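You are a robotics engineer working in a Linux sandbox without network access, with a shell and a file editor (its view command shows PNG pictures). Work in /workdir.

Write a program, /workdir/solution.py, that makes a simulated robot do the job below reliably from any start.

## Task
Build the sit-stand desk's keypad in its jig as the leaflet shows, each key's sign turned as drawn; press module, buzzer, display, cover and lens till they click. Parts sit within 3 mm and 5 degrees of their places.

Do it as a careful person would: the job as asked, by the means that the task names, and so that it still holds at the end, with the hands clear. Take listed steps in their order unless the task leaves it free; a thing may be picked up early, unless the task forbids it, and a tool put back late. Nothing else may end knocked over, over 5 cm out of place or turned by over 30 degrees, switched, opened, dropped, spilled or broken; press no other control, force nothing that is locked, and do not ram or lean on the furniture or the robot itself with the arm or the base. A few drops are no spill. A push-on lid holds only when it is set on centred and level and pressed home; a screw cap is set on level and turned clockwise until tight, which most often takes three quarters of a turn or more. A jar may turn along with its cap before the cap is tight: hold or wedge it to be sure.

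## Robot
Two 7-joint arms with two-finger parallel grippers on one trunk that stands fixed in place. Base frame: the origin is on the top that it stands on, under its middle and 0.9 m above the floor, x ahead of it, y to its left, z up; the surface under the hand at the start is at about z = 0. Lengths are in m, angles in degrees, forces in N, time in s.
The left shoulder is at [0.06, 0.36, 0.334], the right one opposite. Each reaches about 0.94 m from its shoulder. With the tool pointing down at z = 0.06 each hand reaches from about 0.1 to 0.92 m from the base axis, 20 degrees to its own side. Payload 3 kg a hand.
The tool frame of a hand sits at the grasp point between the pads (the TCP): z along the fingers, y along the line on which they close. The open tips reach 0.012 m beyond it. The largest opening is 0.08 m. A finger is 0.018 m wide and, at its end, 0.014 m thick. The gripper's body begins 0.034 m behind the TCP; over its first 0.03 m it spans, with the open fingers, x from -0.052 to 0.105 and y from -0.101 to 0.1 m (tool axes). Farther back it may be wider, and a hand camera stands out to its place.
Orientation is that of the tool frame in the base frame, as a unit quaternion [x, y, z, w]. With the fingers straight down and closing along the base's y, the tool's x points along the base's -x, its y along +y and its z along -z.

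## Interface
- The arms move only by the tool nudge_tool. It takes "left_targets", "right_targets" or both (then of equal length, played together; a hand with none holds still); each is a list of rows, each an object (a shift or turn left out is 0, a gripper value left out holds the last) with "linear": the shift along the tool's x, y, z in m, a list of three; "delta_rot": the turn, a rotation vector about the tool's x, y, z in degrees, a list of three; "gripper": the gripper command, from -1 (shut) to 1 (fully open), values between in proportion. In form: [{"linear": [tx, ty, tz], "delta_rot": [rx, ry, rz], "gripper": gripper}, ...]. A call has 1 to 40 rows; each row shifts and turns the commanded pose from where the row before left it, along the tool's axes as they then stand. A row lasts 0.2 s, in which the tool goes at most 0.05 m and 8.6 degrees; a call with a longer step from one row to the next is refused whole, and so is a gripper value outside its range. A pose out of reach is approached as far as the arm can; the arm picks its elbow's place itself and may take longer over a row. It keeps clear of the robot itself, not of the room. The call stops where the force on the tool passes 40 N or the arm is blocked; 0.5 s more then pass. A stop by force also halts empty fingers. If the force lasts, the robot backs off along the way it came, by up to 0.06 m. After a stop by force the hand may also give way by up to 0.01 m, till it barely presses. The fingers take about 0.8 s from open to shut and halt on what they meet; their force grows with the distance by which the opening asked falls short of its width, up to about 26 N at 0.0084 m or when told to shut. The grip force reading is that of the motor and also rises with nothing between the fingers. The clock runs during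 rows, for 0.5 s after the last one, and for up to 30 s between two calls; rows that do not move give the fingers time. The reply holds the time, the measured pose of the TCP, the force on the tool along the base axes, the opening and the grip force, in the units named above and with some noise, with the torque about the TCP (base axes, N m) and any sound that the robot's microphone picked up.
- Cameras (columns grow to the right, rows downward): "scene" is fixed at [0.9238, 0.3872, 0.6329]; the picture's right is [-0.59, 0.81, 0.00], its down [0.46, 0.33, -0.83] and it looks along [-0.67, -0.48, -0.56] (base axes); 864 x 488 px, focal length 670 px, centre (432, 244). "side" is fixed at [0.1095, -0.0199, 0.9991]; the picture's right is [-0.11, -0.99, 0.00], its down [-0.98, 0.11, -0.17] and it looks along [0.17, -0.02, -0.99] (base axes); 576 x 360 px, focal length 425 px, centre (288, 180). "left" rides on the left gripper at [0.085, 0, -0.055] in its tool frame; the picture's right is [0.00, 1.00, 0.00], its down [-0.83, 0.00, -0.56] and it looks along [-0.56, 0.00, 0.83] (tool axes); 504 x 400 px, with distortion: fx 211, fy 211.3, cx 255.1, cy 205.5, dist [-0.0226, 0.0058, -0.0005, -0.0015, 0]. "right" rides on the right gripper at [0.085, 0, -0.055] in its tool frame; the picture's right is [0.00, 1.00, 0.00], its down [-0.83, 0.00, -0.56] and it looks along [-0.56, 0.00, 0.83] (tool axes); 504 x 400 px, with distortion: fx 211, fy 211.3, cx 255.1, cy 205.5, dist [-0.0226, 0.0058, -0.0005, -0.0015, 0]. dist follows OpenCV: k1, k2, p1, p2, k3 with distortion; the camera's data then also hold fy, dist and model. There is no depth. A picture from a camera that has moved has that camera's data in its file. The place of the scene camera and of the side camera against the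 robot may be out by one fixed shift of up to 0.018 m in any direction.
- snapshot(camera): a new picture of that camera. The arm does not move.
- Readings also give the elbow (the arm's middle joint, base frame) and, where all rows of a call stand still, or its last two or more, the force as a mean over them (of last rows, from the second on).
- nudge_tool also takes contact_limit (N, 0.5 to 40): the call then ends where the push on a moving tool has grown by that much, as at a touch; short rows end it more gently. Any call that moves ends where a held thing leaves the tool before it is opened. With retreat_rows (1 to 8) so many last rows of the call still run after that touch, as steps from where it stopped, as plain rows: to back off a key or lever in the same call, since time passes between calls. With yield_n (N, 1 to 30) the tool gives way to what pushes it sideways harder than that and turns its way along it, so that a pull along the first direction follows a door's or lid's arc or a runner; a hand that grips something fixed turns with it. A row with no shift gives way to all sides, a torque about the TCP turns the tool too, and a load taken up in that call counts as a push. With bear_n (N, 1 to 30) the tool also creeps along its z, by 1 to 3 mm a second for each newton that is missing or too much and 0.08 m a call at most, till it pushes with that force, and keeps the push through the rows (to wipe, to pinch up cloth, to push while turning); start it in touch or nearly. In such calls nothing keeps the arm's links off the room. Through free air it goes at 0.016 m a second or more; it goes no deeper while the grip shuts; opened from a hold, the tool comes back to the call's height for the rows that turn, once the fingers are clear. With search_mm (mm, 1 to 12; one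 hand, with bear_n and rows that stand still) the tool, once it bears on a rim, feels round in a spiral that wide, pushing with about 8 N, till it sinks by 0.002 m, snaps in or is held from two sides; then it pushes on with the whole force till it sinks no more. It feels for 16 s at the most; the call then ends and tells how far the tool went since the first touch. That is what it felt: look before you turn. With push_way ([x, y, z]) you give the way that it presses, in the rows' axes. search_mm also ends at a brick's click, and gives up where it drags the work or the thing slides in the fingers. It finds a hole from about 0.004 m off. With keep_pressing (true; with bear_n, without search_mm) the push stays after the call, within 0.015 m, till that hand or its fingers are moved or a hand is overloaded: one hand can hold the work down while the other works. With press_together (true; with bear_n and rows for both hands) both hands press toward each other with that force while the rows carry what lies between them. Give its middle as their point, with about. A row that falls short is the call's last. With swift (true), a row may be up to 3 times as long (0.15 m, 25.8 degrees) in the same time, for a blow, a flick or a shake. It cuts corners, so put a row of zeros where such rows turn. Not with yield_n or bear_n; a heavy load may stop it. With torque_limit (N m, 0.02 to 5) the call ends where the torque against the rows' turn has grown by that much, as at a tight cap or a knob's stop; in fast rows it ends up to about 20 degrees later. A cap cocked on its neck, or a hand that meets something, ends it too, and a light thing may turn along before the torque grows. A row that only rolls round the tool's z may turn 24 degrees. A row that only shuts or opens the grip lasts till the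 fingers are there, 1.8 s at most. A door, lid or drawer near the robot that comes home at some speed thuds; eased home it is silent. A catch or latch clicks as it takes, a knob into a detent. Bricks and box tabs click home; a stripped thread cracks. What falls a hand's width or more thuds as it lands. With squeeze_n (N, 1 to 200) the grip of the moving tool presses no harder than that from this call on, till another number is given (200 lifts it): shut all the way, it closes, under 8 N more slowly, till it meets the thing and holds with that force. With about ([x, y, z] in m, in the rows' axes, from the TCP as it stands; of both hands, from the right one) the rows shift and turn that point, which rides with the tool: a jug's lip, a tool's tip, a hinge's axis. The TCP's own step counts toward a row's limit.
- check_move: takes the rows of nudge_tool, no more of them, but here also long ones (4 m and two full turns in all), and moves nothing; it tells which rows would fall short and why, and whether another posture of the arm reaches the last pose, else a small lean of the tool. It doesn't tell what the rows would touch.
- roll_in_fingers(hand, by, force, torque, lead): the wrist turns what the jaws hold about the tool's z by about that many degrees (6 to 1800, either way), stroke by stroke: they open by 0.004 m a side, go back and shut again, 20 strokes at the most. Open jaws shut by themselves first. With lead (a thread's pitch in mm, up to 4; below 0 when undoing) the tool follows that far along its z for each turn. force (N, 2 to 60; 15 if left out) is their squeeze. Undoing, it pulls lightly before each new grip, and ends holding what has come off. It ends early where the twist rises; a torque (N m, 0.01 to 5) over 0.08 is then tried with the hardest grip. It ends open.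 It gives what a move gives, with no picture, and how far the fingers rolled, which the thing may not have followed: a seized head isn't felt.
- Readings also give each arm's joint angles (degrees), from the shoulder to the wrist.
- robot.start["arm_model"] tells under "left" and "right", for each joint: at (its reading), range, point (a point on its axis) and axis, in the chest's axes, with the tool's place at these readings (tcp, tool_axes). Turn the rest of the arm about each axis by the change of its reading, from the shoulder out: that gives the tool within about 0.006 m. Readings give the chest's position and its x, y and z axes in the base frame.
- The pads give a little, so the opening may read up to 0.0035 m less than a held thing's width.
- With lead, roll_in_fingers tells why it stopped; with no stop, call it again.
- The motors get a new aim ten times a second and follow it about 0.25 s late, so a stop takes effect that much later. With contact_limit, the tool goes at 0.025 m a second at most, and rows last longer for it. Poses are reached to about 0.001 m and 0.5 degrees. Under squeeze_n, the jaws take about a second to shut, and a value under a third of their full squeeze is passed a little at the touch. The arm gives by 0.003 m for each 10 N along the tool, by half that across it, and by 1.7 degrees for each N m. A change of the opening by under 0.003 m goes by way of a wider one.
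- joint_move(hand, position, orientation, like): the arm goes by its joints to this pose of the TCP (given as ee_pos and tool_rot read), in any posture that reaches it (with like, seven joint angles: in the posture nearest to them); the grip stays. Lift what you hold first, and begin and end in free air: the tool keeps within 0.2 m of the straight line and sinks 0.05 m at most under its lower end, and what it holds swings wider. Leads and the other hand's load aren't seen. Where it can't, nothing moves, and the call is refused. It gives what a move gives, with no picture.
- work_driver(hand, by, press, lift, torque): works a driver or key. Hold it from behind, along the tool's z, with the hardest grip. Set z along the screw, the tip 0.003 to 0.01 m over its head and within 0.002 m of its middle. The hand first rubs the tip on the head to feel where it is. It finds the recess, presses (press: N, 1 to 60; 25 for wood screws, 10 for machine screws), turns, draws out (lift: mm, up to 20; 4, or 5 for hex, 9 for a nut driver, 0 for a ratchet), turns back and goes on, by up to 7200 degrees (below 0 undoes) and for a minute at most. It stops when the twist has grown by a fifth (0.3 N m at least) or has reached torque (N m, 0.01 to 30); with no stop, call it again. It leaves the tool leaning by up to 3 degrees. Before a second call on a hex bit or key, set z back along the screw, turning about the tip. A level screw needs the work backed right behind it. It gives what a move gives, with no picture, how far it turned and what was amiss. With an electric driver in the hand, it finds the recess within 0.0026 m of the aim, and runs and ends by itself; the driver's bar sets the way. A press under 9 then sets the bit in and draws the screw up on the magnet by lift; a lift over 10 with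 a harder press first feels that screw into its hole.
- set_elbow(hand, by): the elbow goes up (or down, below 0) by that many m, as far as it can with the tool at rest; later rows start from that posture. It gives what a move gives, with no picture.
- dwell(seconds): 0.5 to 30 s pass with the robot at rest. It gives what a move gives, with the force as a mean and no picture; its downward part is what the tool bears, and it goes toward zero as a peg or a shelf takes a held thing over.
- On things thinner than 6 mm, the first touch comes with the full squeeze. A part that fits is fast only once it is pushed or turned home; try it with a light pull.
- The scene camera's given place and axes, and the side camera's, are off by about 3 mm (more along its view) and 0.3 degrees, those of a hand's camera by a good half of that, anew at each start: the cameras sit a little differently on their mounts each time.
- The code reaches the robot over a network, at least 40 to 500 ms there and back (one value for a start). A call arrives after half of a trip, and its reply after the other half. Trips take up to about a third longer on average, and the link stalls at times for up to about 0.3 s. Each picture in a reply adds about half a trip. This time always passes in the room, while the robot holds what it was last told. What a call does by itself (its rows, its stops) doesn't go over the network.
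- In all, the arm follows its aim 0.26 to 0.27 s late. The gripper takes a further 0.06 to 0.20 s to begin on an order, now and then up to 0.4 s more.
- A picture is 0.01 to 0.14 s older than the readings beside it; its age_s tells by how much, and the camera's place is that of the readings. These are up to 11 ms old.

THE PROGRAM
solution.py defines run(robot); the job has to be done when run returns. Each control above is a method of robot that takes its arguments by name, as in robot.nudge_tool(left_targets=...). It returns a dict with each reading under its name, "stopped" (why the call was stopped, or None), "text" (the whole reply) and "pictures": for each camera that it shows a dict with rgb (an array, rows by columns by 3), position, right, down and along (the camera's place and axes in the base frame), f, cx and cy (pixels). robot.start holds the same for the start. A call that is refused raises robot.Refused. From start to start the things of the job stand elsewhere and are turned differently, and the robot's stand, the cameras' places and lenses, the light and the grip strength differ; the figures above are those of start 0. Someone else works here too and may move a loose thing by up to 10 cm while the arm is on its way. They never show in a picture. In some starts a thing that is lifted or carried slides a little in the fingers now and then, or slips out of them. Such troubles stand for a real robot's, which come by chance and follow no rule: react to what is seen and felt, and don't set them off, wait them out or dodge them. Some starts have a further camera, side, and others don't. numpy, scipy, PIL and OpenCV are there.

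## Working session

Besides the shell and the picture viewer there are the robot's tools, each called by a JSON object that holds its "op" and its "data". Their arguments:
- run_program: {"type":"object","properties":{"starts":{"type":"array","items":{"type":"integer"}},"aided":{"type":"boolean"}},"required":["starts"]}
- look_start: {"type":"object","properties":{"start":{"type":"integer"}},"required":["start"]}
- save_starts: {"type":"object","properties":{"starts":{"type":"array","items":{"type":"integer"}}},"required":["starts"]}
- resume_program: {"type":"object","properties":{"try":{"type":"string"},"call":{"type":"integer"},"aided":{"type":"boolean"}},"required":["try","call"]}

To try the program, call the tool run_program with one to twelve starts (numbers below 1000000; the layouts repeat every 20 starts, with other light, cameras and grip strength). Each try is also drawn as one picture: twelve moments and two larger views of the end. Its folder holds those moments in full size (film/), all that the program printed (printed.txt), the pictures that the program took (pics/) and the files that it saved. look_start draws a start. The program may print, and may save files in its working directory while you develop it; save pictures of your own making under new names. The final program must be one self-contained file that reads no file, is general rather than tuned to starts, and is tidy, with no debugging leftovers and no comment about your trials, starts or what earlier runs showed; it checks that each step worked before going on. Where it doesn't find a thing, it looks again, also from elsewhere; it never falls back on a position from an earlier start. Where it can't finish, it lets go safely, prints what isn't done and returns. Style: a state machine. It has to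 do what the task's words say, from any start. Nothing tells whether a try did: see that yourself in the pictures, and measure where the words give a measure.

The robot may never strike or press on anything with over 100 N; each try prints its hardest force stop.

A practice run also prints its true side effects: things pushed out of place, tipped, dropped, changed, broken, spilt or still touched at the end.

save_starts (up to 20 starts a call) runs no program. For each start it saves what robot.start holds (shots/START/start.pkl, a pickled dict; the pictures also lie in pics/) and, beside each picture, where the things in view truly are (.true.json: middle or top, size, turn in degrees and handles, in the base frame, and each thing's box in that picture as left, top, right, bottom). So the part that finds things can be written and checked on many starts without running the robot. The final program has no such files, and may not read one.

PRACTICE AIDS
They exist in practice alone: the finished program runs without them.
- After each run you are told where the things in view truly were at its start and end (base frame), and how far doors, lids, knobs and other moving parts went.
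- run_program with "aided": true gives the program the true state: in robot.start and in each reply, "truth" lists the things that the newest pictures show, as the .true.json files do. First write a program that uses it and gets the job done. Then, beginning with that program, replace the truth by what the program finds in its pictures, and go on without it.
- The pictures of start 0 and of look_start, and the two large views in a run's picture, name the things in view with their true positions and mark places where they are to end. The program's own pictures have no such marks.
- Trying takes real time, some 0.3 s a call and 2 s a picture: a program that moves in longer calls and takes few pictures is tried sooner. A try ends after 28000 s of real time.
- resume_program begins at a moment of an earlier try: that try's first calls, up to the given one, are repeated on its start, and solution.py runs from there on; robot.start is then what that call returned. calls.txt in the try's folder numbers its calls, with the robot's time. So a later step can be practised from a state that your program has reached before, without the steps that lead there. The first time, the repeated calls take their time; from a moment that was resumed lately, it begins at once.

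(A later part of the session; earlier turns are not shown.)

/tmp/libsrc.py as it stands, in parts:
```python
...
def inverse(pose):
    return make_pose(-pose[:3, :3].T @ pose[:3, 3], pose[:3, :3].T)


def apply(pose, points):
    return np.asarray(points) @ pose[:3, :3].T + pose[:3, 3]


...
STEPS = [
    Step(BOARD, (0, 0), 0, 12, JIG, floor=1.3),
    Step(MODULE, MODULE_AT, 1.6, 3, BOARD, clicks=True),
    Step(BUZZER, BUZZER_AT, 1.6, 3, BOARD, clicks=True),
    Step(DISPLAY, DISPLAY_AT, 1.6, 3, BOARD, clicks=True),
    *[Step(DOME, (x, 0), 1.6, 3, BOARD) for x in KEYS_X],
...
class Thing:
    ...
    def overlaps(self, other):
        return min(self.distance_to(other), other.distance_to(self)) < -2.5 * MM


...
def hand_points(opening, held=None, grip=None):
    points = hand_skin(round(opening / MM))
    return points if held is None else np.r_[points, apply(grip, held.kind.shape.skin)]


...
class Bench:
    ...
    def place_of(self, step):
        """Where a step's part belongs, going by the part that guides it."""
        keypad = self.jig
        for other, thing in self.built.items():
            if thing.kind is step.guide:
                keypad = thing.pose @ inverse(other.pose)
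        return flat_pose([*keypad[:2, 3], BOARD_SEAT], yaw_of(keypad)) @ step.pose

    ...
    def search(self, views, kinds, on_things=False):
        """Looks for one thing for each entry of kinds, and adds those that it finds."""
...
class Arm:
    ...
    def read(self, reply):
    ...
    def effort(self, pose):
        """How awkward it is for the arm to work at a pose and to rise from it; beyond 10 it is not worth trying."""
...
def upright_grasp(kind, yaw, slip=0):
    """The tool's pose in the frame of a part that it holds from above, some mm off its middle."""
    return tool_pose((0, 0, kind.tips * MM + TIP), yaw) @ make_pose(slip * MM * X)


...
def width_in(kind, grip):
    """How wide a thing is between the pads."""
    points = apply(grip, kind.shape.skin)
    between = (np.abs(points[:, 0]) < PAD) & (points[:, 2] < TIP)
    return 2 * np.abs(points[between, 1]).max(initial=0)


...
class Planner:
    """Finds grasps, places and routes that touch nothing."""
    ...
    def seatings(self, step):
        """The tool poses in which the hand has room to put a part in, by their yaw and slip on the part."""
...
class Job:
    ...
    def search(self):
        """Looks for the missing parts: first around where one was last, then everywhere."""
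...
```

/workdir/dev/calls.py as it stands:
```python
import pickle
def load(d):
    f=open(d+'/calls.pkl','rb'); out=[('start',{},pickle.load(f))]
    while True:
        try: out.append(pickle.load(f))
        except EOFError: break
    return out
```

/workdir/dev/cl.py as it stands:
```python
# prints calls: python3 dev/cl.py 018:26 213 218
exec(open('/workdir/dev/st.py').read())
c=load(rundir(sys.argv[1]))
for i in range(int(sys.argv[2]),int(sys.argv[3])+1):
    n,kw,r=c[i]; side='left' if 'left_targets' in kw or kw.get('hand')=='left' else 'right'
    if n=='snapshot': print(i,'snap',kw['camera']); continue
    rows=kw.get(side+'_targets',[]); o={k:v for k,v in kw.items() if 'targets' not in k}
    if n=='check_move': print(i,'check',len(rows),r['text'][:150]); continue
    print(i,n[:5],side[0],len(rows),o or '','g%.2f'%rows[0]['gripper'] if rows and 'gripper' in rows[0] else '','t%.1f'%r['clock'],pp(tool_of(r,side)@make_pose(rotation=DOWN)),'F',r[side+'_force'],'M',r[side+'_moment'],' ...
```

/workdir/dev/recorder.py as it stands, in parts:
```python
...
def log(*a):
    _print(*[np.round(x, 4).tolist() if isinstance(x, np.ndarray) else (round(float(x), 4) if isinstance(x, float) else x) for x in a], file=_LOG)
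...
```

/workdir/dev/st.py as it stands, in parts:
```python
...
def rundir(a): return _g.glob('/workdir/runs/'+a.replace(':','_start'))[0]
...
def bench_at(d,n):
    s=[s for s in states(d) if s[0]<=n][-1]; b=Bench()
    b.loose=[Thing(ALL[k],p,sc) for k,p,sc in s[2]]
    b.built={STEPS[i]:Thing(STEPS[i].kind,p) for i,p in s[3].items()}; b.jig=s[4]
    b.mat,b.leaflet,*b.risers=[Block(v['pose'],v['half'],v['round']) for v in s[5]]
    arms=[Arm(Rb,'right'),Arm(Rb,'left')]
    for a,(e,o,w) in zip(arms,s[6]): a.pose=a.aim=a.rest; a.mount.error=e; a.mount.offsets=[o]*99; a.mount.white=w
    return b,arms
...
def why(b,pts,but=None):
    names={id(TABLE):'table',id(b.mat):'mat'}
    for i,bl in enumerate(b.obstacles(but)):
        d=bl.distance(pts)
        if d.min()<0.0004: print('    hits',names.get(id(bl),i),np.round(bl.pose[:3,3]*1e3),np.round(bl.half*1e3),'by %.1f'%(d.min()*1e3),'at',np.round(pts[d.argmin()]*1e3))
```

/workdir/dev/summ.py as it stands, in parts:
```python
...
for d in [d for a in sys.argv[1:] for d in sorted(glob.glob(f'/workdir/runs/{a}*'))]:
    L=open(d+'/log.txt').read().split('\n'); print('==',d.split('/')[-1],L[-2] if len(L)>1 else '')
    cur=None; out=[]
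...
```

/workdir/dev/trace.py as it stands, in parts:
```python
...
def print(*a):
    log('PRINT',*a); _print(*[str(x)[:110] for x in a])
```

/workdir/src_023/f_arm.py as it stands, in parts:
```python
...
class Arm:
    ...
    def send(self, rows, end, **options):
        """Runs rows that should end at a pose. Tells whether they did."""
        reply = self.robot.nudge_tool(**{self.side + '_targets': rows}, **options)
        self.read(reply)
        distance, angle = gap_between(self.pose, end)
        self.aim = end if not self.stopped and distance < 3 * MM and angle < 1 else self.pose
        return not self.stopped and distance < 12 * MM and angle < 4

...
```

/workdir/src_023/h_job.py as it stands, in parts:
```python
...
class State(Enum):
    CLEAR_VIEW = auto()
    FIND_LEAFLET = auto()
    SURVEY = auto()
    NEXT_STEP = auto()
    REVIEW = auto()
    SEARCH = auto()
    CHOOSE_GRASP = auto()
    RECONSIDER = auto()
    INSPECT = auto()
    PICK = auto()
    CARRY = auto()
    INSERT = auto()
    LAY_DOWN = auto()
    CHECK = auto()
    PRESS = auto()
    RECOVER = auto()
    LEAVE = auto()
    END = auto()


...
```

```bash
cd /workdir && cat > /tmp/t1.py <<'E'
exec(open('/workdir/dev/st.py').read())
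b,arms=bench_at(rundir('023:36'),174); pl=Planner(b,arms)
print(b.jig[:3,3])
for step in STEPS[2:]:
    kind, place = step.kind, b.place_of(step)
    S=pl.seatings(step)
    print(kind.name, np.round(place[:3,3]*1e3), {k:[round(min(a.effort(t),99),1) for a in arms] for k,t in S.items() if k[1]==0 or not kind.small and k[0]==0})
    if not S:
        print([ (t.kind.name) for t in b.loose if t.overlaps(Thing(kind, place))])
        for yaw in (0,90,180,270):
            g=upright_grasp(kind,yaw); w=width_in(kind,inverse(g)); print(yaw,w)
            why(b,apply(place@g,hand_points(w+0.006)))
    b.built[step]=Thing(kind,place)
    t=next((t for t in b.loose if t.kind is kind),None)
    if t: b.loose.remove(t)
E
python3 /tmp/t1.py
```

```text
[2.00340499e-01 1.73858409e-04 1.60000000e-02]
buzzer [185.  56.  17.] {}
[]
0 0.0113999999999886
    hits 8 [ 45.   0. 115.] [48. 30. 18.] by -8.2 at [ 81.  22. 120.]
90 0.0113999999999886
    hits 8 [ 45.   0. 115.] [48. 30. 18.] by -1.2 at [ 71.  29. 127.]
    hits 16 [185.  88.  21.] [9. 6. 4.] by 0.2 at [189.  79.  25.]
180 0.0113999999999886
    hits 8 [ 45.   0. 115.] [48. 30. 18.] by -8.2 at [ 81.  22. 120.]
270 0.0113999999999886
    hits 16 [185.  88.  21.] [9. 6. 4.] by 0.2 at [189.  79.  25.]
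display [210.  67.  17.] {(90, 0): [np.float64(0.4), np.float64(0.4)], (270, 0): [np.float64(0.0), np.float64(0.2)]}
key dome [199.  21.  17.] {(0, 0): [np.float64(1.2), np.float64(0.1)], (180, 0): [np.float64(0.0), np.float64(1.3)]}
key dome [199. -13.  17.] {(0, 0): [np.float64(1.2), np.float64(0.0)], (180, 0): [np.float64(0.0), np.float64(1.2)], (270, 0): [np.float64(0.1), np.float64(0.1)]}
key dome [199. -47.  17.] {(0, 0): [np.float64(1.4), np.float64(0.0)], (180, 0): [np.float64(0.1), np.float64(1.1)], (270, 0): [np.float64(0.1), np.float64(0.0)]}
key dome [199. -81.  17.] {(0, 0): [np.float64(1.5), np.float64(0.0)], (90, 0): [np.float64(0.5), np.float64(0.4)], (180, 0): [np.float64(0.2), np.float64(1.1)], (270, 0): [np.float64(0.2), np.float64(0.0)]}
key frame [199. -30.  17.] {(0, 0): [np.float64(1.3), np.float64(0.0)], (0, -15): [np.float64(1.4), np.float64(0.0)], (0, 15): [np.float64(1.3), np.float64(0.0)], (0, -30): [np.float64(1.4), np.float64(0.0)], (0, 30): [np.float64(1.2), np.float64(0.0)], (0, -45): [np.float64(1.5), np.float64(0.0)], (0, 45): [np.float64(1.2), np.float64(0.1)], (180, 0): [np.float64(0.1), np.float64(1.1)]}
arrow key [199.  21.  22.] {(0, 0): [np.float64(1.2), np.float64(0.1)], (180, 0): [np.float64(0.0), np.float64(1.3)], (270, 0): [np.float64(0.0), np.float64(0.1)]}
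arrow key [199. -13.  22.] {(0, 0): [np.float64(0.0), np.float64(1.2)], (180, 0): [np.float64(1.2), np.float64(0.0)]}
sit key [199. -47.  22.] {(0, 0): [np.float64(1.4), np.float64(0.0)], (180, 0): [np.float64(0.1), np.float64(1.1)]}
stand key [199. -81.  22.] {(0, 0): [np.float64(1.5), np.float64(0.0)], (180, 0): [np.float64(0.2), np.float64(1.1)]}
cover [199.  -1.  17.] {(0, 0): [np.float64(1.2), np.float64(0.0)], (0, -15): [np.float64(1.3), np.float64(0.0)], (0, 15): [np.float64(1.2), np.float64(0.1)], (0, -30): [np.float64(1.3), np.float64(0.0)], (0, 30): [np.float64(1.1), np.float64(0.1)], (0, -45): [np.float64(1.4), np.float64(0.0)], (0, 45): [np.float64(1.1), np.float64(0.1)], (180, 0): [np.float64(0.0), np.float64(1.2)]}
lens [210.  67.  28.] {(0, 0): [np.float64(1.1), np.float64(0.1)], (180, 0): [np.float64(0.0), np.float64(1.5)]}
```

```bash
cd /workdir && python3 dev/cl.py 023:31 344 353; python3 dev/cl.py 023:24 215 224; python3 - <<'E'
exec(open('/workdir/dev/st.py').read())
for a,i in(('023:31',350),('023:24',221)):
    c=load(rundir(a)); print(c[i][2]['text'][:900]); print(len(c[i][1].get('right_targets',[])), c[i][1]['right_targets'][0])
E
```

```text
344 nudge r 1 {'squeeze_n': 6} g-1.00 t373.7 220.70 328.90 13.60 3.26 9.36 161.62 F [-1.3, -0.3, 0.6] M [0.01, 0.0, 0.01] o23.6 8.3 [39, 69, 48, 83, -46, 50, -66]  
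345 nudge r 2 {'squeeze_n': 200} g-1.00 t375.3 220.70 328.90 13.60 3.26 9.36 161.62 F [-0.3, -0.6, 0.0] M [0.0, 0.01, 0.02] o23.4 38.7 [39, 69, 48, 83, -46, 50, -66]  
346 nudge r 3 {'contact_limit': 8}  t376.6 220.20 329.10 24.70 3.26 9.36 161.62 F [-0.4, -0.4, -0.2] M [0.03, -0.03, 0.03] o23.4 38.9 [38, 68, 48, 84, -46, 51, -66]  
347 check 16 every row is in reach
348 check 15 every row is in reach
349 nudge r 15   t380.8 356.50 -159.70 35.10 8.51 4.90 120.18 F [-0.5, 0.4, -0.2] M [0.01, -0.01, 0.01] o23.4 38.4 [-28, 26, 43, 157, -53, 10, -56]  
350 nudge r 12 {'contact_limit': 3}  t383.0 356.90 -158.90 22.00 8.56 5.00 120.18 F [-0.9, 0.6, 0.2] M [-0.01, -0.01, 0.02] o23.4 38.7 [-23, 28, 38, 155, -56, 9, -53] stopped in row 8 (right hand): the force on the to 
351 nudge r 3  g-0.15 t384.7 356.70 -158.80 21.80 8.56 5.00 120.18 F [0.6, 0.8, -0.8] M [0.01, -0.02, 0.02] o33.9 0.0 [-23, 28, 38, 155, -56, 9, -53]  
352 nudge r 2   t385.8 359.70 -163.90 56.30 8.56 5.00 120.18 F [0.3, 0.2, -0.3] M [-0.01, 0.01, 0.0] o33.9 0.0 [-39, 24, 55, 159, -45, 14, -62]  
353 check 13 every row is in reach
215 nudge r 1 {'squeeze_n': 6} g-1.00 t330.7 491.40 129.50 16.00 -22.17 -38.07 149.86 F [-0.6, 1.0, 0.5] M [0.02, 0.0, -0.01] o11.2 7.3 [48, 50, 10, 96, -69, 57, -43]  
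216 nudge r 2 {'squeeze_n': 200} g-1.00 t332.1 491.40 129.40 16.00 -22.17 -38.07 149.86 F [-0.1, 0.3, -0.7] M [-0.01, -0.01, -0.02] o10.6 22.1 [48, 50, 10, 96, -69, 57, -43]  
217 nudge r 3 {'contact_limit': 8}  t333.8 491.40 129.50 27.40 -22.12 -37.94 149.89 F [0.4, -1.0, -1.1] M [0.01, 0.01, -0.02] o10.6 22.0 [48, 48, 11, 97, -68, 58, -44]  
218 check 30 every row is in reach
219 check 33 every row is in reach
220 nudge r 33   t343.1 289.00 -115.60 37.30 -13.13 -22.73 -29.39 F [-0.5, -0.6, 0.0] M [-0.05, 0.01, -0.03] o10.5 22.3 [122, 30, -60, 165, -20, 2, 115]  
221 nudge r 13 {'contact_limit': 3}  t345.8 288.00 -117.40 23.10 -13.13 -22.73 -29.39 F [0.1, -1.3, 0.0] M [0.02, -0.01, -0.01] o10.5 21.6 [120, 33, -53, 165, -6, -1, 106] stopped in row 9 (right hand): the force on the to 
222 nudge r 3  g-0.47 t347.6 288.00 -117.50 23.10 -13.13 -22.73 -29.39 F [0.2, 0.5, -0.6] M [0.04, -0.03, -0.01] o21.5 0.0 [120, 33, -53, 165, -6, -1, 106]  
223 nudge r 2   t349.1 273.90 -110.40 55.20 -13.12 -22.60 -29.50 F [-0.1, 0.6, 0.5] M [-0.02, -0.04, 0.0] o21.5 0.0 [136, 29, -64, 167, 4, 6, 99]  
224 nudge r 3  g1.00 t351.4 273.40 -110.20 54.90 -13.13 -22.73 -29.39 F [0.0, -0.4, 0.8] M [0.02, 0.0, 0.0] o79.7 0.1 [136, 29, -64, 167, 4, 6, 99]  
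clock: 383.0
left_ee_pos: [0.3003, 0.6179, 0.1995]
left_tool_rot: [0.001, 1.0, 0.003, 0.0]
left_force: [-0.2, -0.4, 0.3]
left_moment: [0.03, -0.02, -0.02]
left_opening: 0.0799
left_finger_force: 0.0
left_joint angles: [-32.3, -22.0, -16.5, 163.1, -10.2, 38.2, -39.8]
left_elbow: [0.0077, 0.3546, 0.6553]
right_ee_pos: [0.3569, -0.1589, 0.022]
right_tool_rot: [0.864, -0.497, -0.075, -0.043]
right_force: [-0.9, 0.6, 0.2]
right_moment: [-0.01, -0.01, 0.02]
right_opening: 0.0234
right_finger_force: 38.7
right_joint angles: [-23.3, 28.1, 37.6, 155.4, -56.3, 8.8, -52.7]
right_elbow: [0.269, -0.397, 0.5811]
right joints allow a turn about the tool's z of: [260.0, -170.0]
chest position: [0.0001, 0.0001, 0.334]
chest axes: [[1.0, 0.0, 0.0], [0.0, 1.0, 0.0], [0.0, 0.0, 1.0]]
stops so far: 1, the hardest at 40 N
stopped in row 8 (right hand): the force on the tool passed its limit at 40 N (the readi
12 {'linear': [0.00034327306838499716, 0.0, 0.0019467983117786858], 'delta_rot': [-2.25366069166733e-25, -5.923407585821628e-10, 1.590277340755584e-15]}
clock: 345.8
left_ee_pos: [0.3041, 0.6214, 0.2016]
left_tool_rot: [0.003, 1.0, -0.001, -0.002]
left_force: [1.3, -0.1, -0.4]
left_moment: [0.02, 0.0, 0.0]
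left_opening: 0.08
left_finger_force: 0.1
left_joint angles: [-32.8, -21.0, -15.7, 161.9, -9.1, 39.0, -40.7]
left_elbow: [0.0174, 0.3584, 0.6619]
right_ee_pos: [0.288, -0.1174, 0.0231]
right_tool_rot: [0.247, 0.942, -0.06, 0.219]
right_force: [0.1, -1.3, 0.0]
right_moment: [0.02, -0.01, -0.01]
right_opening: 0.0105
right_finger_force: 21.6
right_joint angles: [119.6, 33.2, -52.8, 164.6, -5.7, -1.0, 105.6]
right_elbow: [0.0117, -0.1431, 0.5745]
right joints allow a turn about the tool's z of: [60.0, -360.0]
chest position: [0.0, -0.0, 0.334]
chest axes: [[1.0, 0.0, 0.0], [0.0, 1.0, 0.0], [0.0, 0.0, 1.0]]
stops so far: 1, the hardest at 40 N
stopped in row 9 (right hand): the force on the tool passed its limit at 40 N (the readings are f
13 {'linear': [0.0008248964659873237, 0.0, 0.0016912883931058387], 'delta_rot': [-1.6387702604974048e-15, -1.7565317338252642e-10, -3.9600030627929846e-16]}
```

```bash
cd /workdir && python3 dev/cl.py 023:22 380 410 | cut -c1-260
```

```text
380 check 8 every row is in reach
381 nudge l 8   t349.9 364.00 445.90 59.30 -0.05 24.96 0.23 F [0.2, 0.0, 0.7] M [-0.03, -0.06, 0.01] o30.0 0.1 [-36, 11, 21, 154, -16, 42, -1]  
382 snap left
383 check 9 every row is in reach
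384 nudge l 9   t352.4 335.50 450.10 49.30 0.23 0.23 0.00 F [0.4, 0.0, -0.2] M [-0.01, 0.0, 0.02] o30.0 0.1 [-32, 7, 6, 172, -30, 2, 3]  
385 snap left
386 check 6 every row is in reach
387 nudge l 1   t353.6 332.00 448.50 50.80 -0.11 -0.11 0.00 F [-0.1, 0.0, 0.3] M [0.0, 0.0, 0.01] o30.0 0.2 [-34, 6, 8, 173, -28, 1, 2]  
388 nudge l 7 {'contact_limit': 4}  t355.6 330.70 448.50 24.50 -0.11 -0.11 0.00 F [0.1, 0.3, -0.5] M [0.03, 0.0, 0.02] o30.0 0.0 [-16, 14, -12, 170, -35, -6, 7]  
389 nudge l 1   t356.3 333.20 448.80 23.20 -0.11 -0.11 0.00 F [0.0, 1.2, -0.2] M [0.0, -0.01, 0.0] o30.0 0.1 [-16, 15, -12, 170, -35, -6, 8]  
390 nudge l 1   t357.1 333.10 448.80 23.30 -0.11 -0.11 0.00 F [-0.2, 0.2, 0.4] M [0.01, 0.02, -0.02] o30.0 0.1 [-16, 15, -12, 170, -35, -6, 8]  
391 nudge l 4 {'contact_limit': 4}  t358.5 333.20 448.90 16.00 -0.11 -0.11 0.00 F [-0.5, -0.4, 0.7] M [-0.01, 0.01, -0.01] o30.0 0.0 [-13, 17, -14, 169, -34, -7, 8]  
392 nudge l 1 {'squeeze_n': 6} g-1.00 t360.3 333.30 448.90 15.90 -0.11 -0.11 0.00 F [0.6, 0.0, -0.1] M [0.0, -0.01, 0.0] o15.6 7.2 [-13, 17, -14, 169, -34, -7, 8]  
393 nudge l 2 {'squeeze_n': 200} g-1.00 t361.3 333.30 448.90 16.10 -0.11 -0.23 0.00 F [0.2, 0.1, -0.8] M [-0.02, -0.03, -0.06] o14.2 41.3 [-13, 17, -14, 169, -34, -7, 7]  
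394 nudge l 3 {'contact_limit': 8}  t362.5 332.80 448.30 27.70 -0.11 -0.11 0.00 F [-0.5, 0.2, -0.1] M [0.03, -0.01, 0.03] o14.2 40.2 [-17, 13, -10, 170, -35, -4, 8]  
395 check 21 every row is in reach
396 nudge l 21   t367.4 197.90 89.90 54.40 -0.41 -0.24 -90.32 F [0.4, 0.5, 0.8] M [0.0, 0.03, -0.05] o14.2 41.0 [10, 10, 39, 167, -54, 8, 11]  
397 snap left
398 nudge l 2   t368.5 200.50 89.40 37.60 0.00 0.16 -90.16 F [0.3, 0.4, 0.3] M [0.02, 0.01, -0.01] o14.1 40.7 [16, 15, 29, 164, -66, 8, 21]  
399 nudge l 1   t369.3 201.70 88.80 36.80 -0.08 0.24 -90.16 F [-0.4, 0.4, -0.4] M [0.0, 0.0, 0.02] o14.2 41.4 [17, 15, 29, 163, -67, 8, 21]  
400 nudge l 1   t370.1 201.80 88.90 36.80 -0.41 -0.24 -90.16 F [-0.2, 0.1, -0.3] M [0.0, 0.0, 0.0] o14.2 41.1 [18, 15, 28, 163, -69, 8, 23]  
401 nudge l 1   t370.9 200.60 89.40 36.60 -0.41 -0.24 -90.16 F [0.2, 0.1, 0.1] M [-0.04, 0.01, -0.01] o14.2 41.3 [18, 15, 28, 163, -69, 7, 24]  
402 nudge l 4 {'contact_limit': 3}  t372.3 201.50 90.20 32.20 -0.41 -0.24 -90.16 F [0.0, -0.4, 0.6] M [0.04, -0.03, -0.02] o14.2 40.4 [19, 16, 26, 162, -73, 7, 26] stopped in row 4 (left hand): the force on the too 
403 nudge l 3  g-0.45 t373.7 201.50 90.20 32.20 -0.41 -0.24 -90.65 F [-0.8, 0.8, 0.5] M [0.03, 0.0, 0.01] o21.9 0.0 [19, 17, 26, 162, -73, 7, 26]  
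404 nudge l 2   t374.7 201.00 88.90 49.20 -0.41 -0.24 -90.65 F [0.0, -0.7, 1.0] M [0.0, -0.01, 0.0] o21.9 0.0 [14, 11, 33, 166, -57, 7, 13] stopped in row 2 (left hand): the arm was blocked  
405 nudge l 1   t375.5 201.00 89.50 58.30 -0.41 -0.24 -90.65 F [-0.3, 0.6, -0.2] M [-0.02, -0.03, 0.01] o21.9 0.1 [8, 8, 41, 168, -47, 7, 5]  
406 check 31 every row is in reach
407 nudge l 31   t382.4 300.00 619.90 199.70 -0.11 -0.11 -0.11 F [0.6, -0.5, 0.6] M [0.0, 0.01, 0.03] o21.9 0.1 [-64, -22, 18, 163, 11, 39, -55]  
408 check 35 every row is in reach
409 check 23 right hand would fall short: row 20, 21, 22, 23 (row 20: the arm would meet the other arm; short by 0.021 m and 3.0 degrees; another posture of the ar
410 check 22 right hand would fall short: row 21 (row 21: the arm would meet the other arm; short by 0.01 m and 0.0 degrees; another posture of the arm reaches the
```

```bash
cd /workdir && python3 - <<'E'
exec(open('/workdir/dev/st.py').read())
for a,i in(('023:31',350),('023:24',221),('023:22',402),('023:22',404)):
    c=load(rundir(a)); print(c[i][2]['stopped'])
# all lay-down feels in 023 and 020
import re
for d in sorted(_g.glob('/workdir/runs/02[03]_*')):
    L=open(d+'/log.txt').read().split('\n'); c=None
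    for i,l in enumerate(L):
        if l.startswith('LAY_DOWN'):
            n=int(re.search(r'#(\d+)',l)[1]); c=c or load(d)
            for k in range(n,n+60):
                if k<len(c) and c[k][1].get('contact_limit')==3:
                    side='left' if 'left_targets' in c[k][1] else 'right'; r=c[k][2]; j=max(q for q in range(k) if c[q][0]=='nudge_tool'); r0=c[j][2]
                    print(d[-11:],k,l.split(' ',4)[4][:22],len(c[k][1][side+'_targets']),'dz %.1f'%((r[side+'_ee_pos'][2]-r0[side+'_ee_pos'][2])*1e3),'dt %.1f'%(r['clock']-r0['clock']),[round(x) for x in r[side+'_joint angles']],np.abs(np.subtract(r[side+'_joint angles'],r0[side+'_joint angles'])).max().round(),re.sub(r'\(\w+ hand\)|the force on the tool','',r.get('stopped') or '')[:70]); break
E
```

```text
stopped in row 8 (right hand): the force on the tool passed its limit at 40 N (the readings are from after the stop); the commanded pose is now the measured one
stopped in row 9 (right hand): the force on the tool passed its limit at 40 N (the readings are from after the stop); the commanded pose is now the measured one
stopped in row 4 (left hand): the force on the tool changed by as much as was asked; the commanded pose now lies on the row's line, as far along as the tool got
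stopped in row 2 (left hand): the arm was blocked (arm near the robot's body); the commanded pose is now the measured one
020_start22 333 left key dome 8 dz -12.3 dt 2.2 [76, 25, -19, 143, 59, 20, -133] 3.0 stopped in row 8 :  changed by as much as was asked; the commanded pos
020_start22 404 left key dome 8 dz -12.1 dt 2.5 [129, 56, -64, 151, -46, -14, -52] 11.0 stopped in row 8 :  changed by as much as was asked; the commanded pos
020_start22 474 left key dome 40 dz -80.4 dt 8.6 [151, 64, -107, 165, 68, 51, 1] 14.0 
020_start22 474 left key dome 40 dz -80.4 dt 8.6 [151, 64, -107, 165, 68, 51, 1] 14.0 
020_start22 474 left key dome 40 dz -80.4 dt 8.6 [151, 64, -107, 165, 68, 51, 1] 14.0 
020_start22 474 left key dome 40 dz -80.4 dt 8.6 [151, 64, -107, 165, 68, 51, 1] 14.0 
020_start22 474 left key dome 40 dz -80.4 dt 8.6 [151, 64, -107, 165, 68, 51, 1] 14.0 
020_start22 474 left key dome 40 dz -80.4 dt 8.6 [151, 64, -107, 165, 68, 51, 1] 14.0 
020_start22 474 left key dome 40 dz -80.4 dt 8.6 [151, 64, -107, 165, 68, 51, 1] 14.0 
020_start22 474 left key dome 40 dz -80.4 dt 8.6 [151, 64, -107, 165, 68, 51, 1] 14.0 
020_start22 474 left key dome 40 dz -80.4 dt 8.6 [151, 64, -107, 165, 68, 51, 1] 14.0 
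020_start22 474 left key dome 40 dz -80.4 dt 8.6 [151, 64, -107, 165, 68, 51, 1] 14.0 
020_start22 474 left key dome 40 dz -80.4 dt 8.6 [151, 64, -107, 165, 68, 51, 1] 14.0 
020_start22 474 left key dome 40 dz -80.4 dt 8.6 [151, 64, -107, 165, 68, 51, 1] 14.0 
020_start24 268 left buzzer 8 dz -12.5 dt 2.7 [-15, 39, 35, 130, -4, 65, 26] 2.0 stopped in row 8 :  changed by as much as was asked; the commanded pos
020_start24 301 left buzzer 7 dz -11.7 dt 2.8 [-36, 34, 42, 166, -18, -13, -72] 4.0 stopped in row 7 :  changed by as much as was asked; the commanded pos
020_start24 334 left buzzer 7 dz -11.5 dt 2.7 [-16, 36, 33, 133, -4, 64, 23] 2.0 stopped in row 7 :  changed by as much as was asked; the commanded pos
020_start24 367 left buzzer 8 dz -12.6 dt 2.7 [-38, 35, 46, 166, -7, -14, -80] 4.0 stopped in row 8 :  changed by as much as was asked; the commanded pos
020_start24 400 left buzzer 8 dz -12.2 dt 3.0 [-12, 35, 30, 134, -1, 64, 21] 2.0 stopped in row 8 :  changed by as much as was asked; the commanded pos
020_start24 433 left buzzer 8 dz -12.1 dt 2.6 [-40, 36, 50, 167, 3, -14, -89] 4.0 stopped in row 8 :  changed by as much as was asked; the commanded pos
020_start24 467 left buzzer 8 dz -12.1 dt 2.8 [-9, 34, 27, 133, 1, 64, 20] 2.0 stopped in row 8 :  changed by as much as was asked; the commanded pos
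020_start24 500 left buzzer 7 dz -11.6 dt 2.7 [-41, 37, 54, 166, 15, -14, -98] 4.0 stopped in row 7 :  changed by as much as was asked; the commanded pos
020_start24 533 left buzzer 8 dz -12.3 dt 2.9 [-7, 33, 25, 134, 2, 64, 19] 2.0 stopped in row 8 :  changed by as much as was asked; the commanded pos
020_start24 566 left buzzer 8 dz -12.5 dt 2.8 [-42, 38, 58, 166, 25, -14, -107] 4.0 stopped in row 8 :  changed by as much as was asked; the commanded pos
020_start24 599 left buzzer 7 dz -12.2 dt 2.8 [-6, 34, 25, 133, 2, 64, 18] 2.0 stopped in row 7 :  changed by as much as was asked; the commanded pos
020_start24 632 left buzzer 7 dz -11.1 dt 2.6 [73, 48, -49, 126, 48, 85, -15] 1.0 stopped in row 7 :  changed by as much as was asked; the commanded pos
020_start24 848 left key dome 8 dz -13.0 dt 2.9 [71, 46, -47, 126, 46, 84, -14] 2.0 stopped in row 8 :  changed by as much as was asked; the commanded pos
020_start29 284 left buzzer 4 dz -3.9 dt 1.7 [34, 14, 8, 165, -52, 2, 4] 4.0 stopped in row 4 :  changed by as much as was asked; the commanded pos
020_start29 457 left key dome 8 dz -12.4 dt 2.7 [116, 49, -44, 128, 52, 16, -147] 4.0 stopped in row 8 :  changed by as much as was asked; the commanded pos
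020_start29 926 left lens 8 dz -12.2 dt 2.5 [17, 25, 20, 147, -40, 13, -14] 3.0 stopped in row 8 :  changed by as much as was asked; the commanded pos
020_start31 254 right display 7 dz -9.8 dt 2.3 [-24, 27, 40, 156, -46, 11, -76] 4.0 stopped in row 7 :  changed by as much as was asked; the commanded pos
020_start31 547 left arrow key 9 dz -15.0 dt 2.5 [-38, 50, 57, 146, -49, 26, -74] 3.0 stopped in row 9 :  changed by as much as was asked; the commanded pos
020_start31 622 right sit key 8 dz -13.1 dt 2.2 [4, 29, 34, 143, -52, 20, -5] 3.0 stopped in row 8 :  changed by as much as was asked; the commanded pos
020_start31 730 right cover 8 dz -12.0 dt 2.4 [78, 25, -23, 145, 41, 15, -163] 3.0 stopped in row 8 :  changed by as much as was asked; the commanded pos
020_start31 810 right lens 7 dz -10.2 dt 2.3 [68, 42, -29, 114, -144, -32, 104] 14.0 stopped in row 7 :  changed by as much as was asked; the commanded pos
020_start32 191 left radio module 9 dz -13.8 dt 2.6 [-62, -51, 122, 141, 31, 49, -60] 3.0 stopped in row 9 :  changed by as much as was asked; the commanded pos
020_start32 276 left buzzer 9 dz -13.4 dt 2.5 [26, 22, 17, 144, -41, 45, -10] 3.0 stopped in row 9 :  changed by as much as was asked; the commanded pos
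020_start34 188 left radio module 7 dz -9.4 dt 2.3 [19, 33, 29, 133, -42, 23, -7] 1.0 stopped in row 7 :  changed by as much as was asked; the commanded pos
020_start34 272 right buzzer 7 dz -11.3 dt 2.2 [-5, 33, 39, 145, -36, 14, -70] 3.0 stopped in row 7 :  changed by as much as was asked; the commanded pos
020_start34 522 left key dome 8 dz -12.4 dt 2.4 [99, 34, -56, 154, 47, 38, -48] 4.0 stopped in row 8 :  changed by as much as was asked; the commanded pos
020_start34 582 right key dome 7 dz -10.7 dt 2.2 [65, 21, -1, 155, -68, 51, -5] 2.0 
020_start34 751 left arrow key 8 dz -11.9 dt 2.5 [2, 27, 36, 149, 11, 12, -110] 2.0 stopped in row 8 :  changed by as much as was asked; the commanded pos
020_start34 810 right sit key 7 dz -9.4 dt 2.4 [38, 18, 3, 157, -10, 5, -40] 2.0 stopped in row 7 :  changed by as much as was asked; the commanded pos
020_start35 786 left arrow key 8 dz -12.5 dt 2.4 [12, 25, 32, 144, 110, 7, -160] 5.0 stopped in row 8 :  changed by as much as was asked; the commanded pos
020_start36 148 right circuit board 40 dz -80.5 dt 8.6 [13, -24, 15, 161, 9, 42, 20] 15.0 
020_start36 148 right circuit board 40 dz -80.5 dt 8.6 [13, -24, 15, 161, 9, 42, 20] 15.0 
020_start36 148 right circuit board 40 dz -80.5 dt 8.6 [13, -24, 15, 161, 9, 42, 20] 15.0 
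020_start36 148 right circuit board 40 dz -80.5 dt 8.6 [13, -24, 15, 161, 9, 42, 20] 15.0 
020_start36 148 right circuit board 40 dz -80.5 dt 8.6 [13, -24, 15, 161, 9, 42, 20] 15.0 
020_start36 148 right circuit board 40 dz -80.5 dt 8.6 [13, -24, 15, 161, 9, 42, 20] 15.0 
020_start36 148 right circuit board 40 dz -80.5 dt 8.6 [13, -24, 15, 161, 9, 42, 20] 15.0 
020_start36 148 right circuit board 40 dz -80.5 dt 8.6 [13, -24, 15, 161, 9, 42, 20] 15.0 
020_start36 148 right circuit board 40 dz -80.5 dt 8.6 [13, -24, 15, 161, 9, 42, 20] 15.0 
020_start36 148 right circuit board 40 dz -80.5 dt 8.6 [13, -24, 15, 161, 9, 42, 20] 15.0 
020_start36 148 right circuit board 40 dz -80.5 dt 8.6 [13, -24, 15, 161, 9, 42, 20] 15.0 
020_start36 148 right circuit board 40 dz -80.5 dt 8.6 [13, -24, 15, 161, 9, 42, 20] 15.0 
020_start38 172 right circuit board 40 dz -79.9 dt 8.6 [13, -24, 15, 161, 9, 42, 20] 15.0 
020_start38 172 right circuit board 40 dz -79.9 dt 8.6 [13, -24, 15, 161, 9, 42, 20] 15.0 
020_start38 172 right circuit board 40 dz -79.9 dt 8.6 [13, -24, 15, 161, 9, 42, 20] 15.0 
020_start38 172 right circuit board 40 dz -79.9 dt 8.6 [13, -24, 15, 161, 9, 42, 20] 15.0 
020_start38 172 right circuit board 40 dz -79.9 dt 8.6 [13, -24, 15, 161, 9, 42, 20] 15.0 
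020_start38 172 right circuit board 40 dz -79.9 dt 8.6 [13, -24, 15, 161, 9, 42, 20] 15.0 
020_start38 172 right circuit board 40 dz -79.9 dt 8.6 [13, -24, 15, 161, 9, 42, 20] 15.0 
020_start38 172 right circuit board 40 dz -79.9 dt 8.6 [13, -24, 15, 161, 9, 42, 20] 15.0 
020_start38 172 right circuit board 40 dz -79.9 dt 8.6 [13, -24, 15, 161, 9, 42, 20] 15.0 
020_start38 172 right circuit board 40 dz -79.9 dt 8.6 [13, -24, 15, 161, 9, 42, 20] 15.0 
020_start38 172 right circuit board 40 dz -79.9 dt 8.6 [13, -24, 15, 161, 9, 42, 20] 15.0 
020_start38 172 right circuit board 40 dz -79.9 dt 8.6 [13, -24, 15, 161, 9, 42, 20] 15.0 
020_start39 260 left display 7 dz -11.1 dt 2.2 [12, 13, 2, 167, -35, 2, 4] 6.0 stopped in row 7 :  changed by as much as was asked; the commanded pos
020_start39 392 left key dome 7 dz -10.3 dt 1.9 [-33, 24, 39, 162, -50, 9, -81] 6.0 stopped in row 7 :  changed by as much as was asked; the commanded pos
020_start39 463 left key dome 8 dz -12.5 dt 2.5 [-44, 28, 51, 161, -2, 18, -126] 5.0 stopped in row 8 :  changed by as much as was asked; the commanded pos
020_start39 785 left lens 7 dz -10.8 dt 2.1 [22, 24, 17, 148, -34, 12, -19] 2.0 stopped in row 7 :  changed by as much as was asked; the commanded pos
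023_start22 218 right radio module 11 dz -10.7 dt 2.1 [-16, 52, 56, 138, -86, 31, 19] 2.0 stopped in row 8 :  changed by as much as was asked; the commanded pos
023_start22 447 right key dome 12 dz -11.3 dt 2.1 [-6, 42, 46, 138, -79, 20, 18] 2.0 stopped in row 8 :  changed by as much as was asked; the commanded pos
023_start22 489 right key dome 12 dz -13.1 dt 2.2 [-1, 43, 52, 135, -77, 43, -38] 2.0 stopped in row 8 :  changed by as much as was asked; the commanded pos
023_start22 531 right key dome 11 dz -9.7 dt 2.1 [2, 40, 49, 135, -75, 41, -38] 2.0 stopped in row 8 :  changed by as much as was asked; the commanded pos
023_start22 585 right key dome 11 dz -12.1 dt 2.2 [6, 36, 41, 137, -59, 26, 7] 2.0 stopped in row 8 :  changed by as much as was asked; the commanded pos
023_start22 639 right key dome 12 dz -14.2 dt 2.4 [7, 35, 39, 137, -57, 26, 6] 4.0 stopped in row 9 :  changed by as much as was asked; the commanded pos
023_start22 684 right key dome 12 dz -10.6 dt 2.0 [9, 34, 36, 139, -59, 19, 6] 2.0 stopped in row 7 :  changed by as much as was asked; the commanded pos
023_start22 738 right key dome 12 dz -13.2 dt 2.4 [11, 33, 36, 138, -54, 24, 3] 2.0 stopped in row 9 :  changed by as much as was asked; the commanded pos
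023_start22 781 right key dome 12 dz -10.7 dt 2.2 [10, 34, 39, 136, -57, 29, -22] 2.0 stopped in row 8 :  changed by as much as was asked; the commanded pos
023_start22 823 right key dome 12 dz -11.4 dt 2.1 [11, 34, 37, 137, -56, 26, -24] 2.0 stopped in row 8 :  changed by as much as was asked; the commanded pos
023_start24 221 right buzzer 13 dz -14.2 dt 2.7 [120, 33, -53, 165, -6, -1, 106] 14.0 stopped in row 9 :  passed its limit at 40 N (the readings are from af
023_start24 254 right buzzer 11 dz -11.7 dt 2.7 [54, 16, -9, 157, 39, 33, -172] 3.0 stopped in row 8 :  changed by as much as was asked; the commanded pos
023_start24 287 right buzzer 12 dz -12.8 dt 2.9 [51, 16, -6, 157, 38, 33, -172] 3.0 stopped in row 9 :  changed by as much as was asked; the commanded pos
023_start24 336 left buzzer 11 dz -11.9 dt 2.5 [27, 32, -4, 129, 20, 68, 6] 2.0 stopped in row 8 :  changed by as much as was asked; the commanded pos
023_start24 405 left display 11 dz -9.9 dt 2.6 [28, 16, 0, 160, -17, 8, -15] 2.0 stopped in row 8 :  changed by as much as was asked; the commanded pos
023_start24 582 left key dome 12 dz -12.0 dt 2.9 [-10, 37, 30, 130, 0, 65, 22] 2.0 stopped in row 9 :  changed by as much as was asked; the commanded pos
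023_start25 186 left radio module 13 dz -13.4 dt 2.5 [10, 34, 29, 131, -41, 24, -47] 2.0 stopped in row 9 :  changed by as much as was asked; the commanded pos
023_start25 438 left key dome 12 dz -12.3 dt 2.3 [-1, 36, 34, 133, 106, 27, 12] 2.0 stopped in row 8 :  changed by as much as was asked; the commanded pos
023_start25 635 left sit key 11 dz -9.4 dt 2.1 [-18, 40, 45, 147, -39, 9, -60] 2.0 stopped in row 7 :  changed by as much as was asked; the commanded pos
023_start30 441 right display 11 dz -9.7 dt 2.3 [18, 29, 22, 144, -36, 4, -17] 3.0 stopped in row 7 :  changed by as much as was asked; the commanded pos
023_start30 712 left arrow key 12 dz -12.3 dt 2.4 [13, 26, 26, 144, -45, 16, -10] 3.0 stopped in row 8 :  changed by as much as was asked; the commanded pos
023_start30 813 left sit key 11 dz -10.0 dt 2.3 [-20, 41, 47, 148, -28, 7, -72] 2.0 stopped in row 7 :  changed by as much as was asked; the commanded pos
023_start31 350 right display 12 dz -13.1 dt 2.2 [-23, 28, 38, 155, -56, 9, -53] 6.0 stopped in row 8 :  passed its limit at 40 N (the readings are from af
023_start31 644 right arrow key 11 dz -7.1 dt 1.8 [24, 45, 36, 112, -45, 87, -1] 1.0 stopped in row 6 :  changed by as much as was asked; the commanded pos
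023_start33 168 right radio module 12 dz -13.4 dt 2.3 [-5, 34, 46, 157, -1, -4, -83] 4.0 stopped in row 8 :  changed by as much as was asked; the commanded pos
023_start33 262 left display 12 dz -11.8 dt 2.3 [66, 21, -10, 146, -14, 31, -21] 2.0 stopped in row 8 :  changed by as much as was asked; the commanded pos
023_start33 325 left key dome 12 dz -12.0 dt 2.4 [85, 30, -17, 136, -36, 53, -21] 2.0 stopped in row 9 :  changed by as much as was asked; the commanded pos
023_start33 390 left key dome 12 dz -11.2 dt 2.3 [96, 32, -28, 137, -28, 50, -26] 2.0 stopped in row 8 :  changed by as much as was asked; the commanded pos
023_start33 453 right key dome 12 dz -11.9 dt 2.4 [0, 52, 48, 123, -20, 72, 37] 1.0 stopped in row 9 :  changed by as much as was asked; the commanded pos
023_start33 486 right key dome 12 dz -12.2 dt 2.4 [-20, 82, 68, 120, -48, 89, 59] 2.0 stopped in row 9 :  changed by as much as was asked; the commanded pos
023_start33 555 right key dome 11 dz -10.7 dt 2.2 [-3, 55, 51, 122, -24, 74, 40] 1.0 stopped in row 8 :  changed by as much as was asked; the commanded pos
023_start33 588 right key dome 12 dz -12.2 dt 2.3 [-20, 82, 68, 120, -48, 89, 59] 1.0 stopped in row 9 :  changed by as much as was asked; the commanded pos
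023_start34 260 left display 13 dz -13.6 dt 2.5 [26, 33, 29, 130, -68, 38, -39] 2.0 stopped in row 9 :  changed by as much as was asked; the commanded pos
023_start34 432 right key dome 11 dz -10.6 dt 2.5 [25, 29, 38, 150, -64, 68, 3] 2.0 stopped in row 9 :  changed by as much as was asked; the commanded pos
023_start34 648 right sit key 11 dz -11.3 dt 2.1 [13, 21, 20, 153, -46, 10, -13] 5.0 stopped in row 7 :  changed by as much as was asked; the commanded pos
023_start37 257 right display 12 dz -13.1 dt 2.4 [7, 19, 19, 157, -50, 8, -16] 6.0 stopped in row 9 :  changed by as much as was asked; the commanded pos
023_start37 356 left key dome 12 dz -12.5 dt 2.3 [8, 33, 39, 136, -51, 64, 1] 2.0 stopped in row 8 :  changed by as much as was asked; the commanded pos
023_start37 415 left key dome 12 dz -13.2 dt 2.2 [-42, 49, 57, 148, -46, 32, -93] 3.0 stopped in row 9 :  changed by as much as was asked; the commanded pos
023_start37 466 right key dome 12 dz -12.8 dt 2.5 [5, 26, 32, 142, -34, 46, -172] 2.0 stopped in row 9 :  changed by as much as was asked; the commanded pos
023_start37 533 right key dome 12 dz -13.6 dt 2.4 [73, 42, 0, 111, -59, 60, -31] 2.0 stopped in row 9 :  changed by as much as was asked; the commanded pos
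023_start37 569 right key dome 12 dz -12.1 dt 2.3 [85, 42, -13, 111, -50, 55, -35] 2.0 stopped in row 8 :  changed by as much as was asked; the commanded pos
023_start37 811 left key dome 11 dz -10.9 dt 2.1 [7, 22, 25, 149, 31, 27, -148] 2.0 stopped in row 8 :  changed by as much as was asked; the commanded pos
023_start37 955 left arrow key 12 dz -12.4 dt 2.2 [3, 25, 29, 152, -24, 6, -66] 4.0 stopped in row 8 :  changed by as much as was asked; the commanded pos
023_start37 1015 left sit key 12 dz -11.4 dt 2.3 [2, 24, 37, 152, 30, 7, -114] 3.0 stopped in row 9 :  changed by as much as was asked; the commanded pos
023_start37 1111 left stand key 12 dz -10.2 dt 2.0 [44, 19, 0, 153, -1, 8, -46] 2.0 stopped in row 7 :  changed by as much as was asked; the commanded pos
023_start38 190 right radio module 13 dz -13.3 dt 2.4 [-4, 32, 37, 145, -47, 12, -45] 4.0 stopped in row 9 :  changed by as much as was asked; the commanded pos
023_start38 442 left key dome 12 dz -12.8 dt 2.4 [-4, 35, 29, 132, -18, 70, 13] 2.0 stopped in row 9 :  changed by as much as was asked; the commanded pos
```

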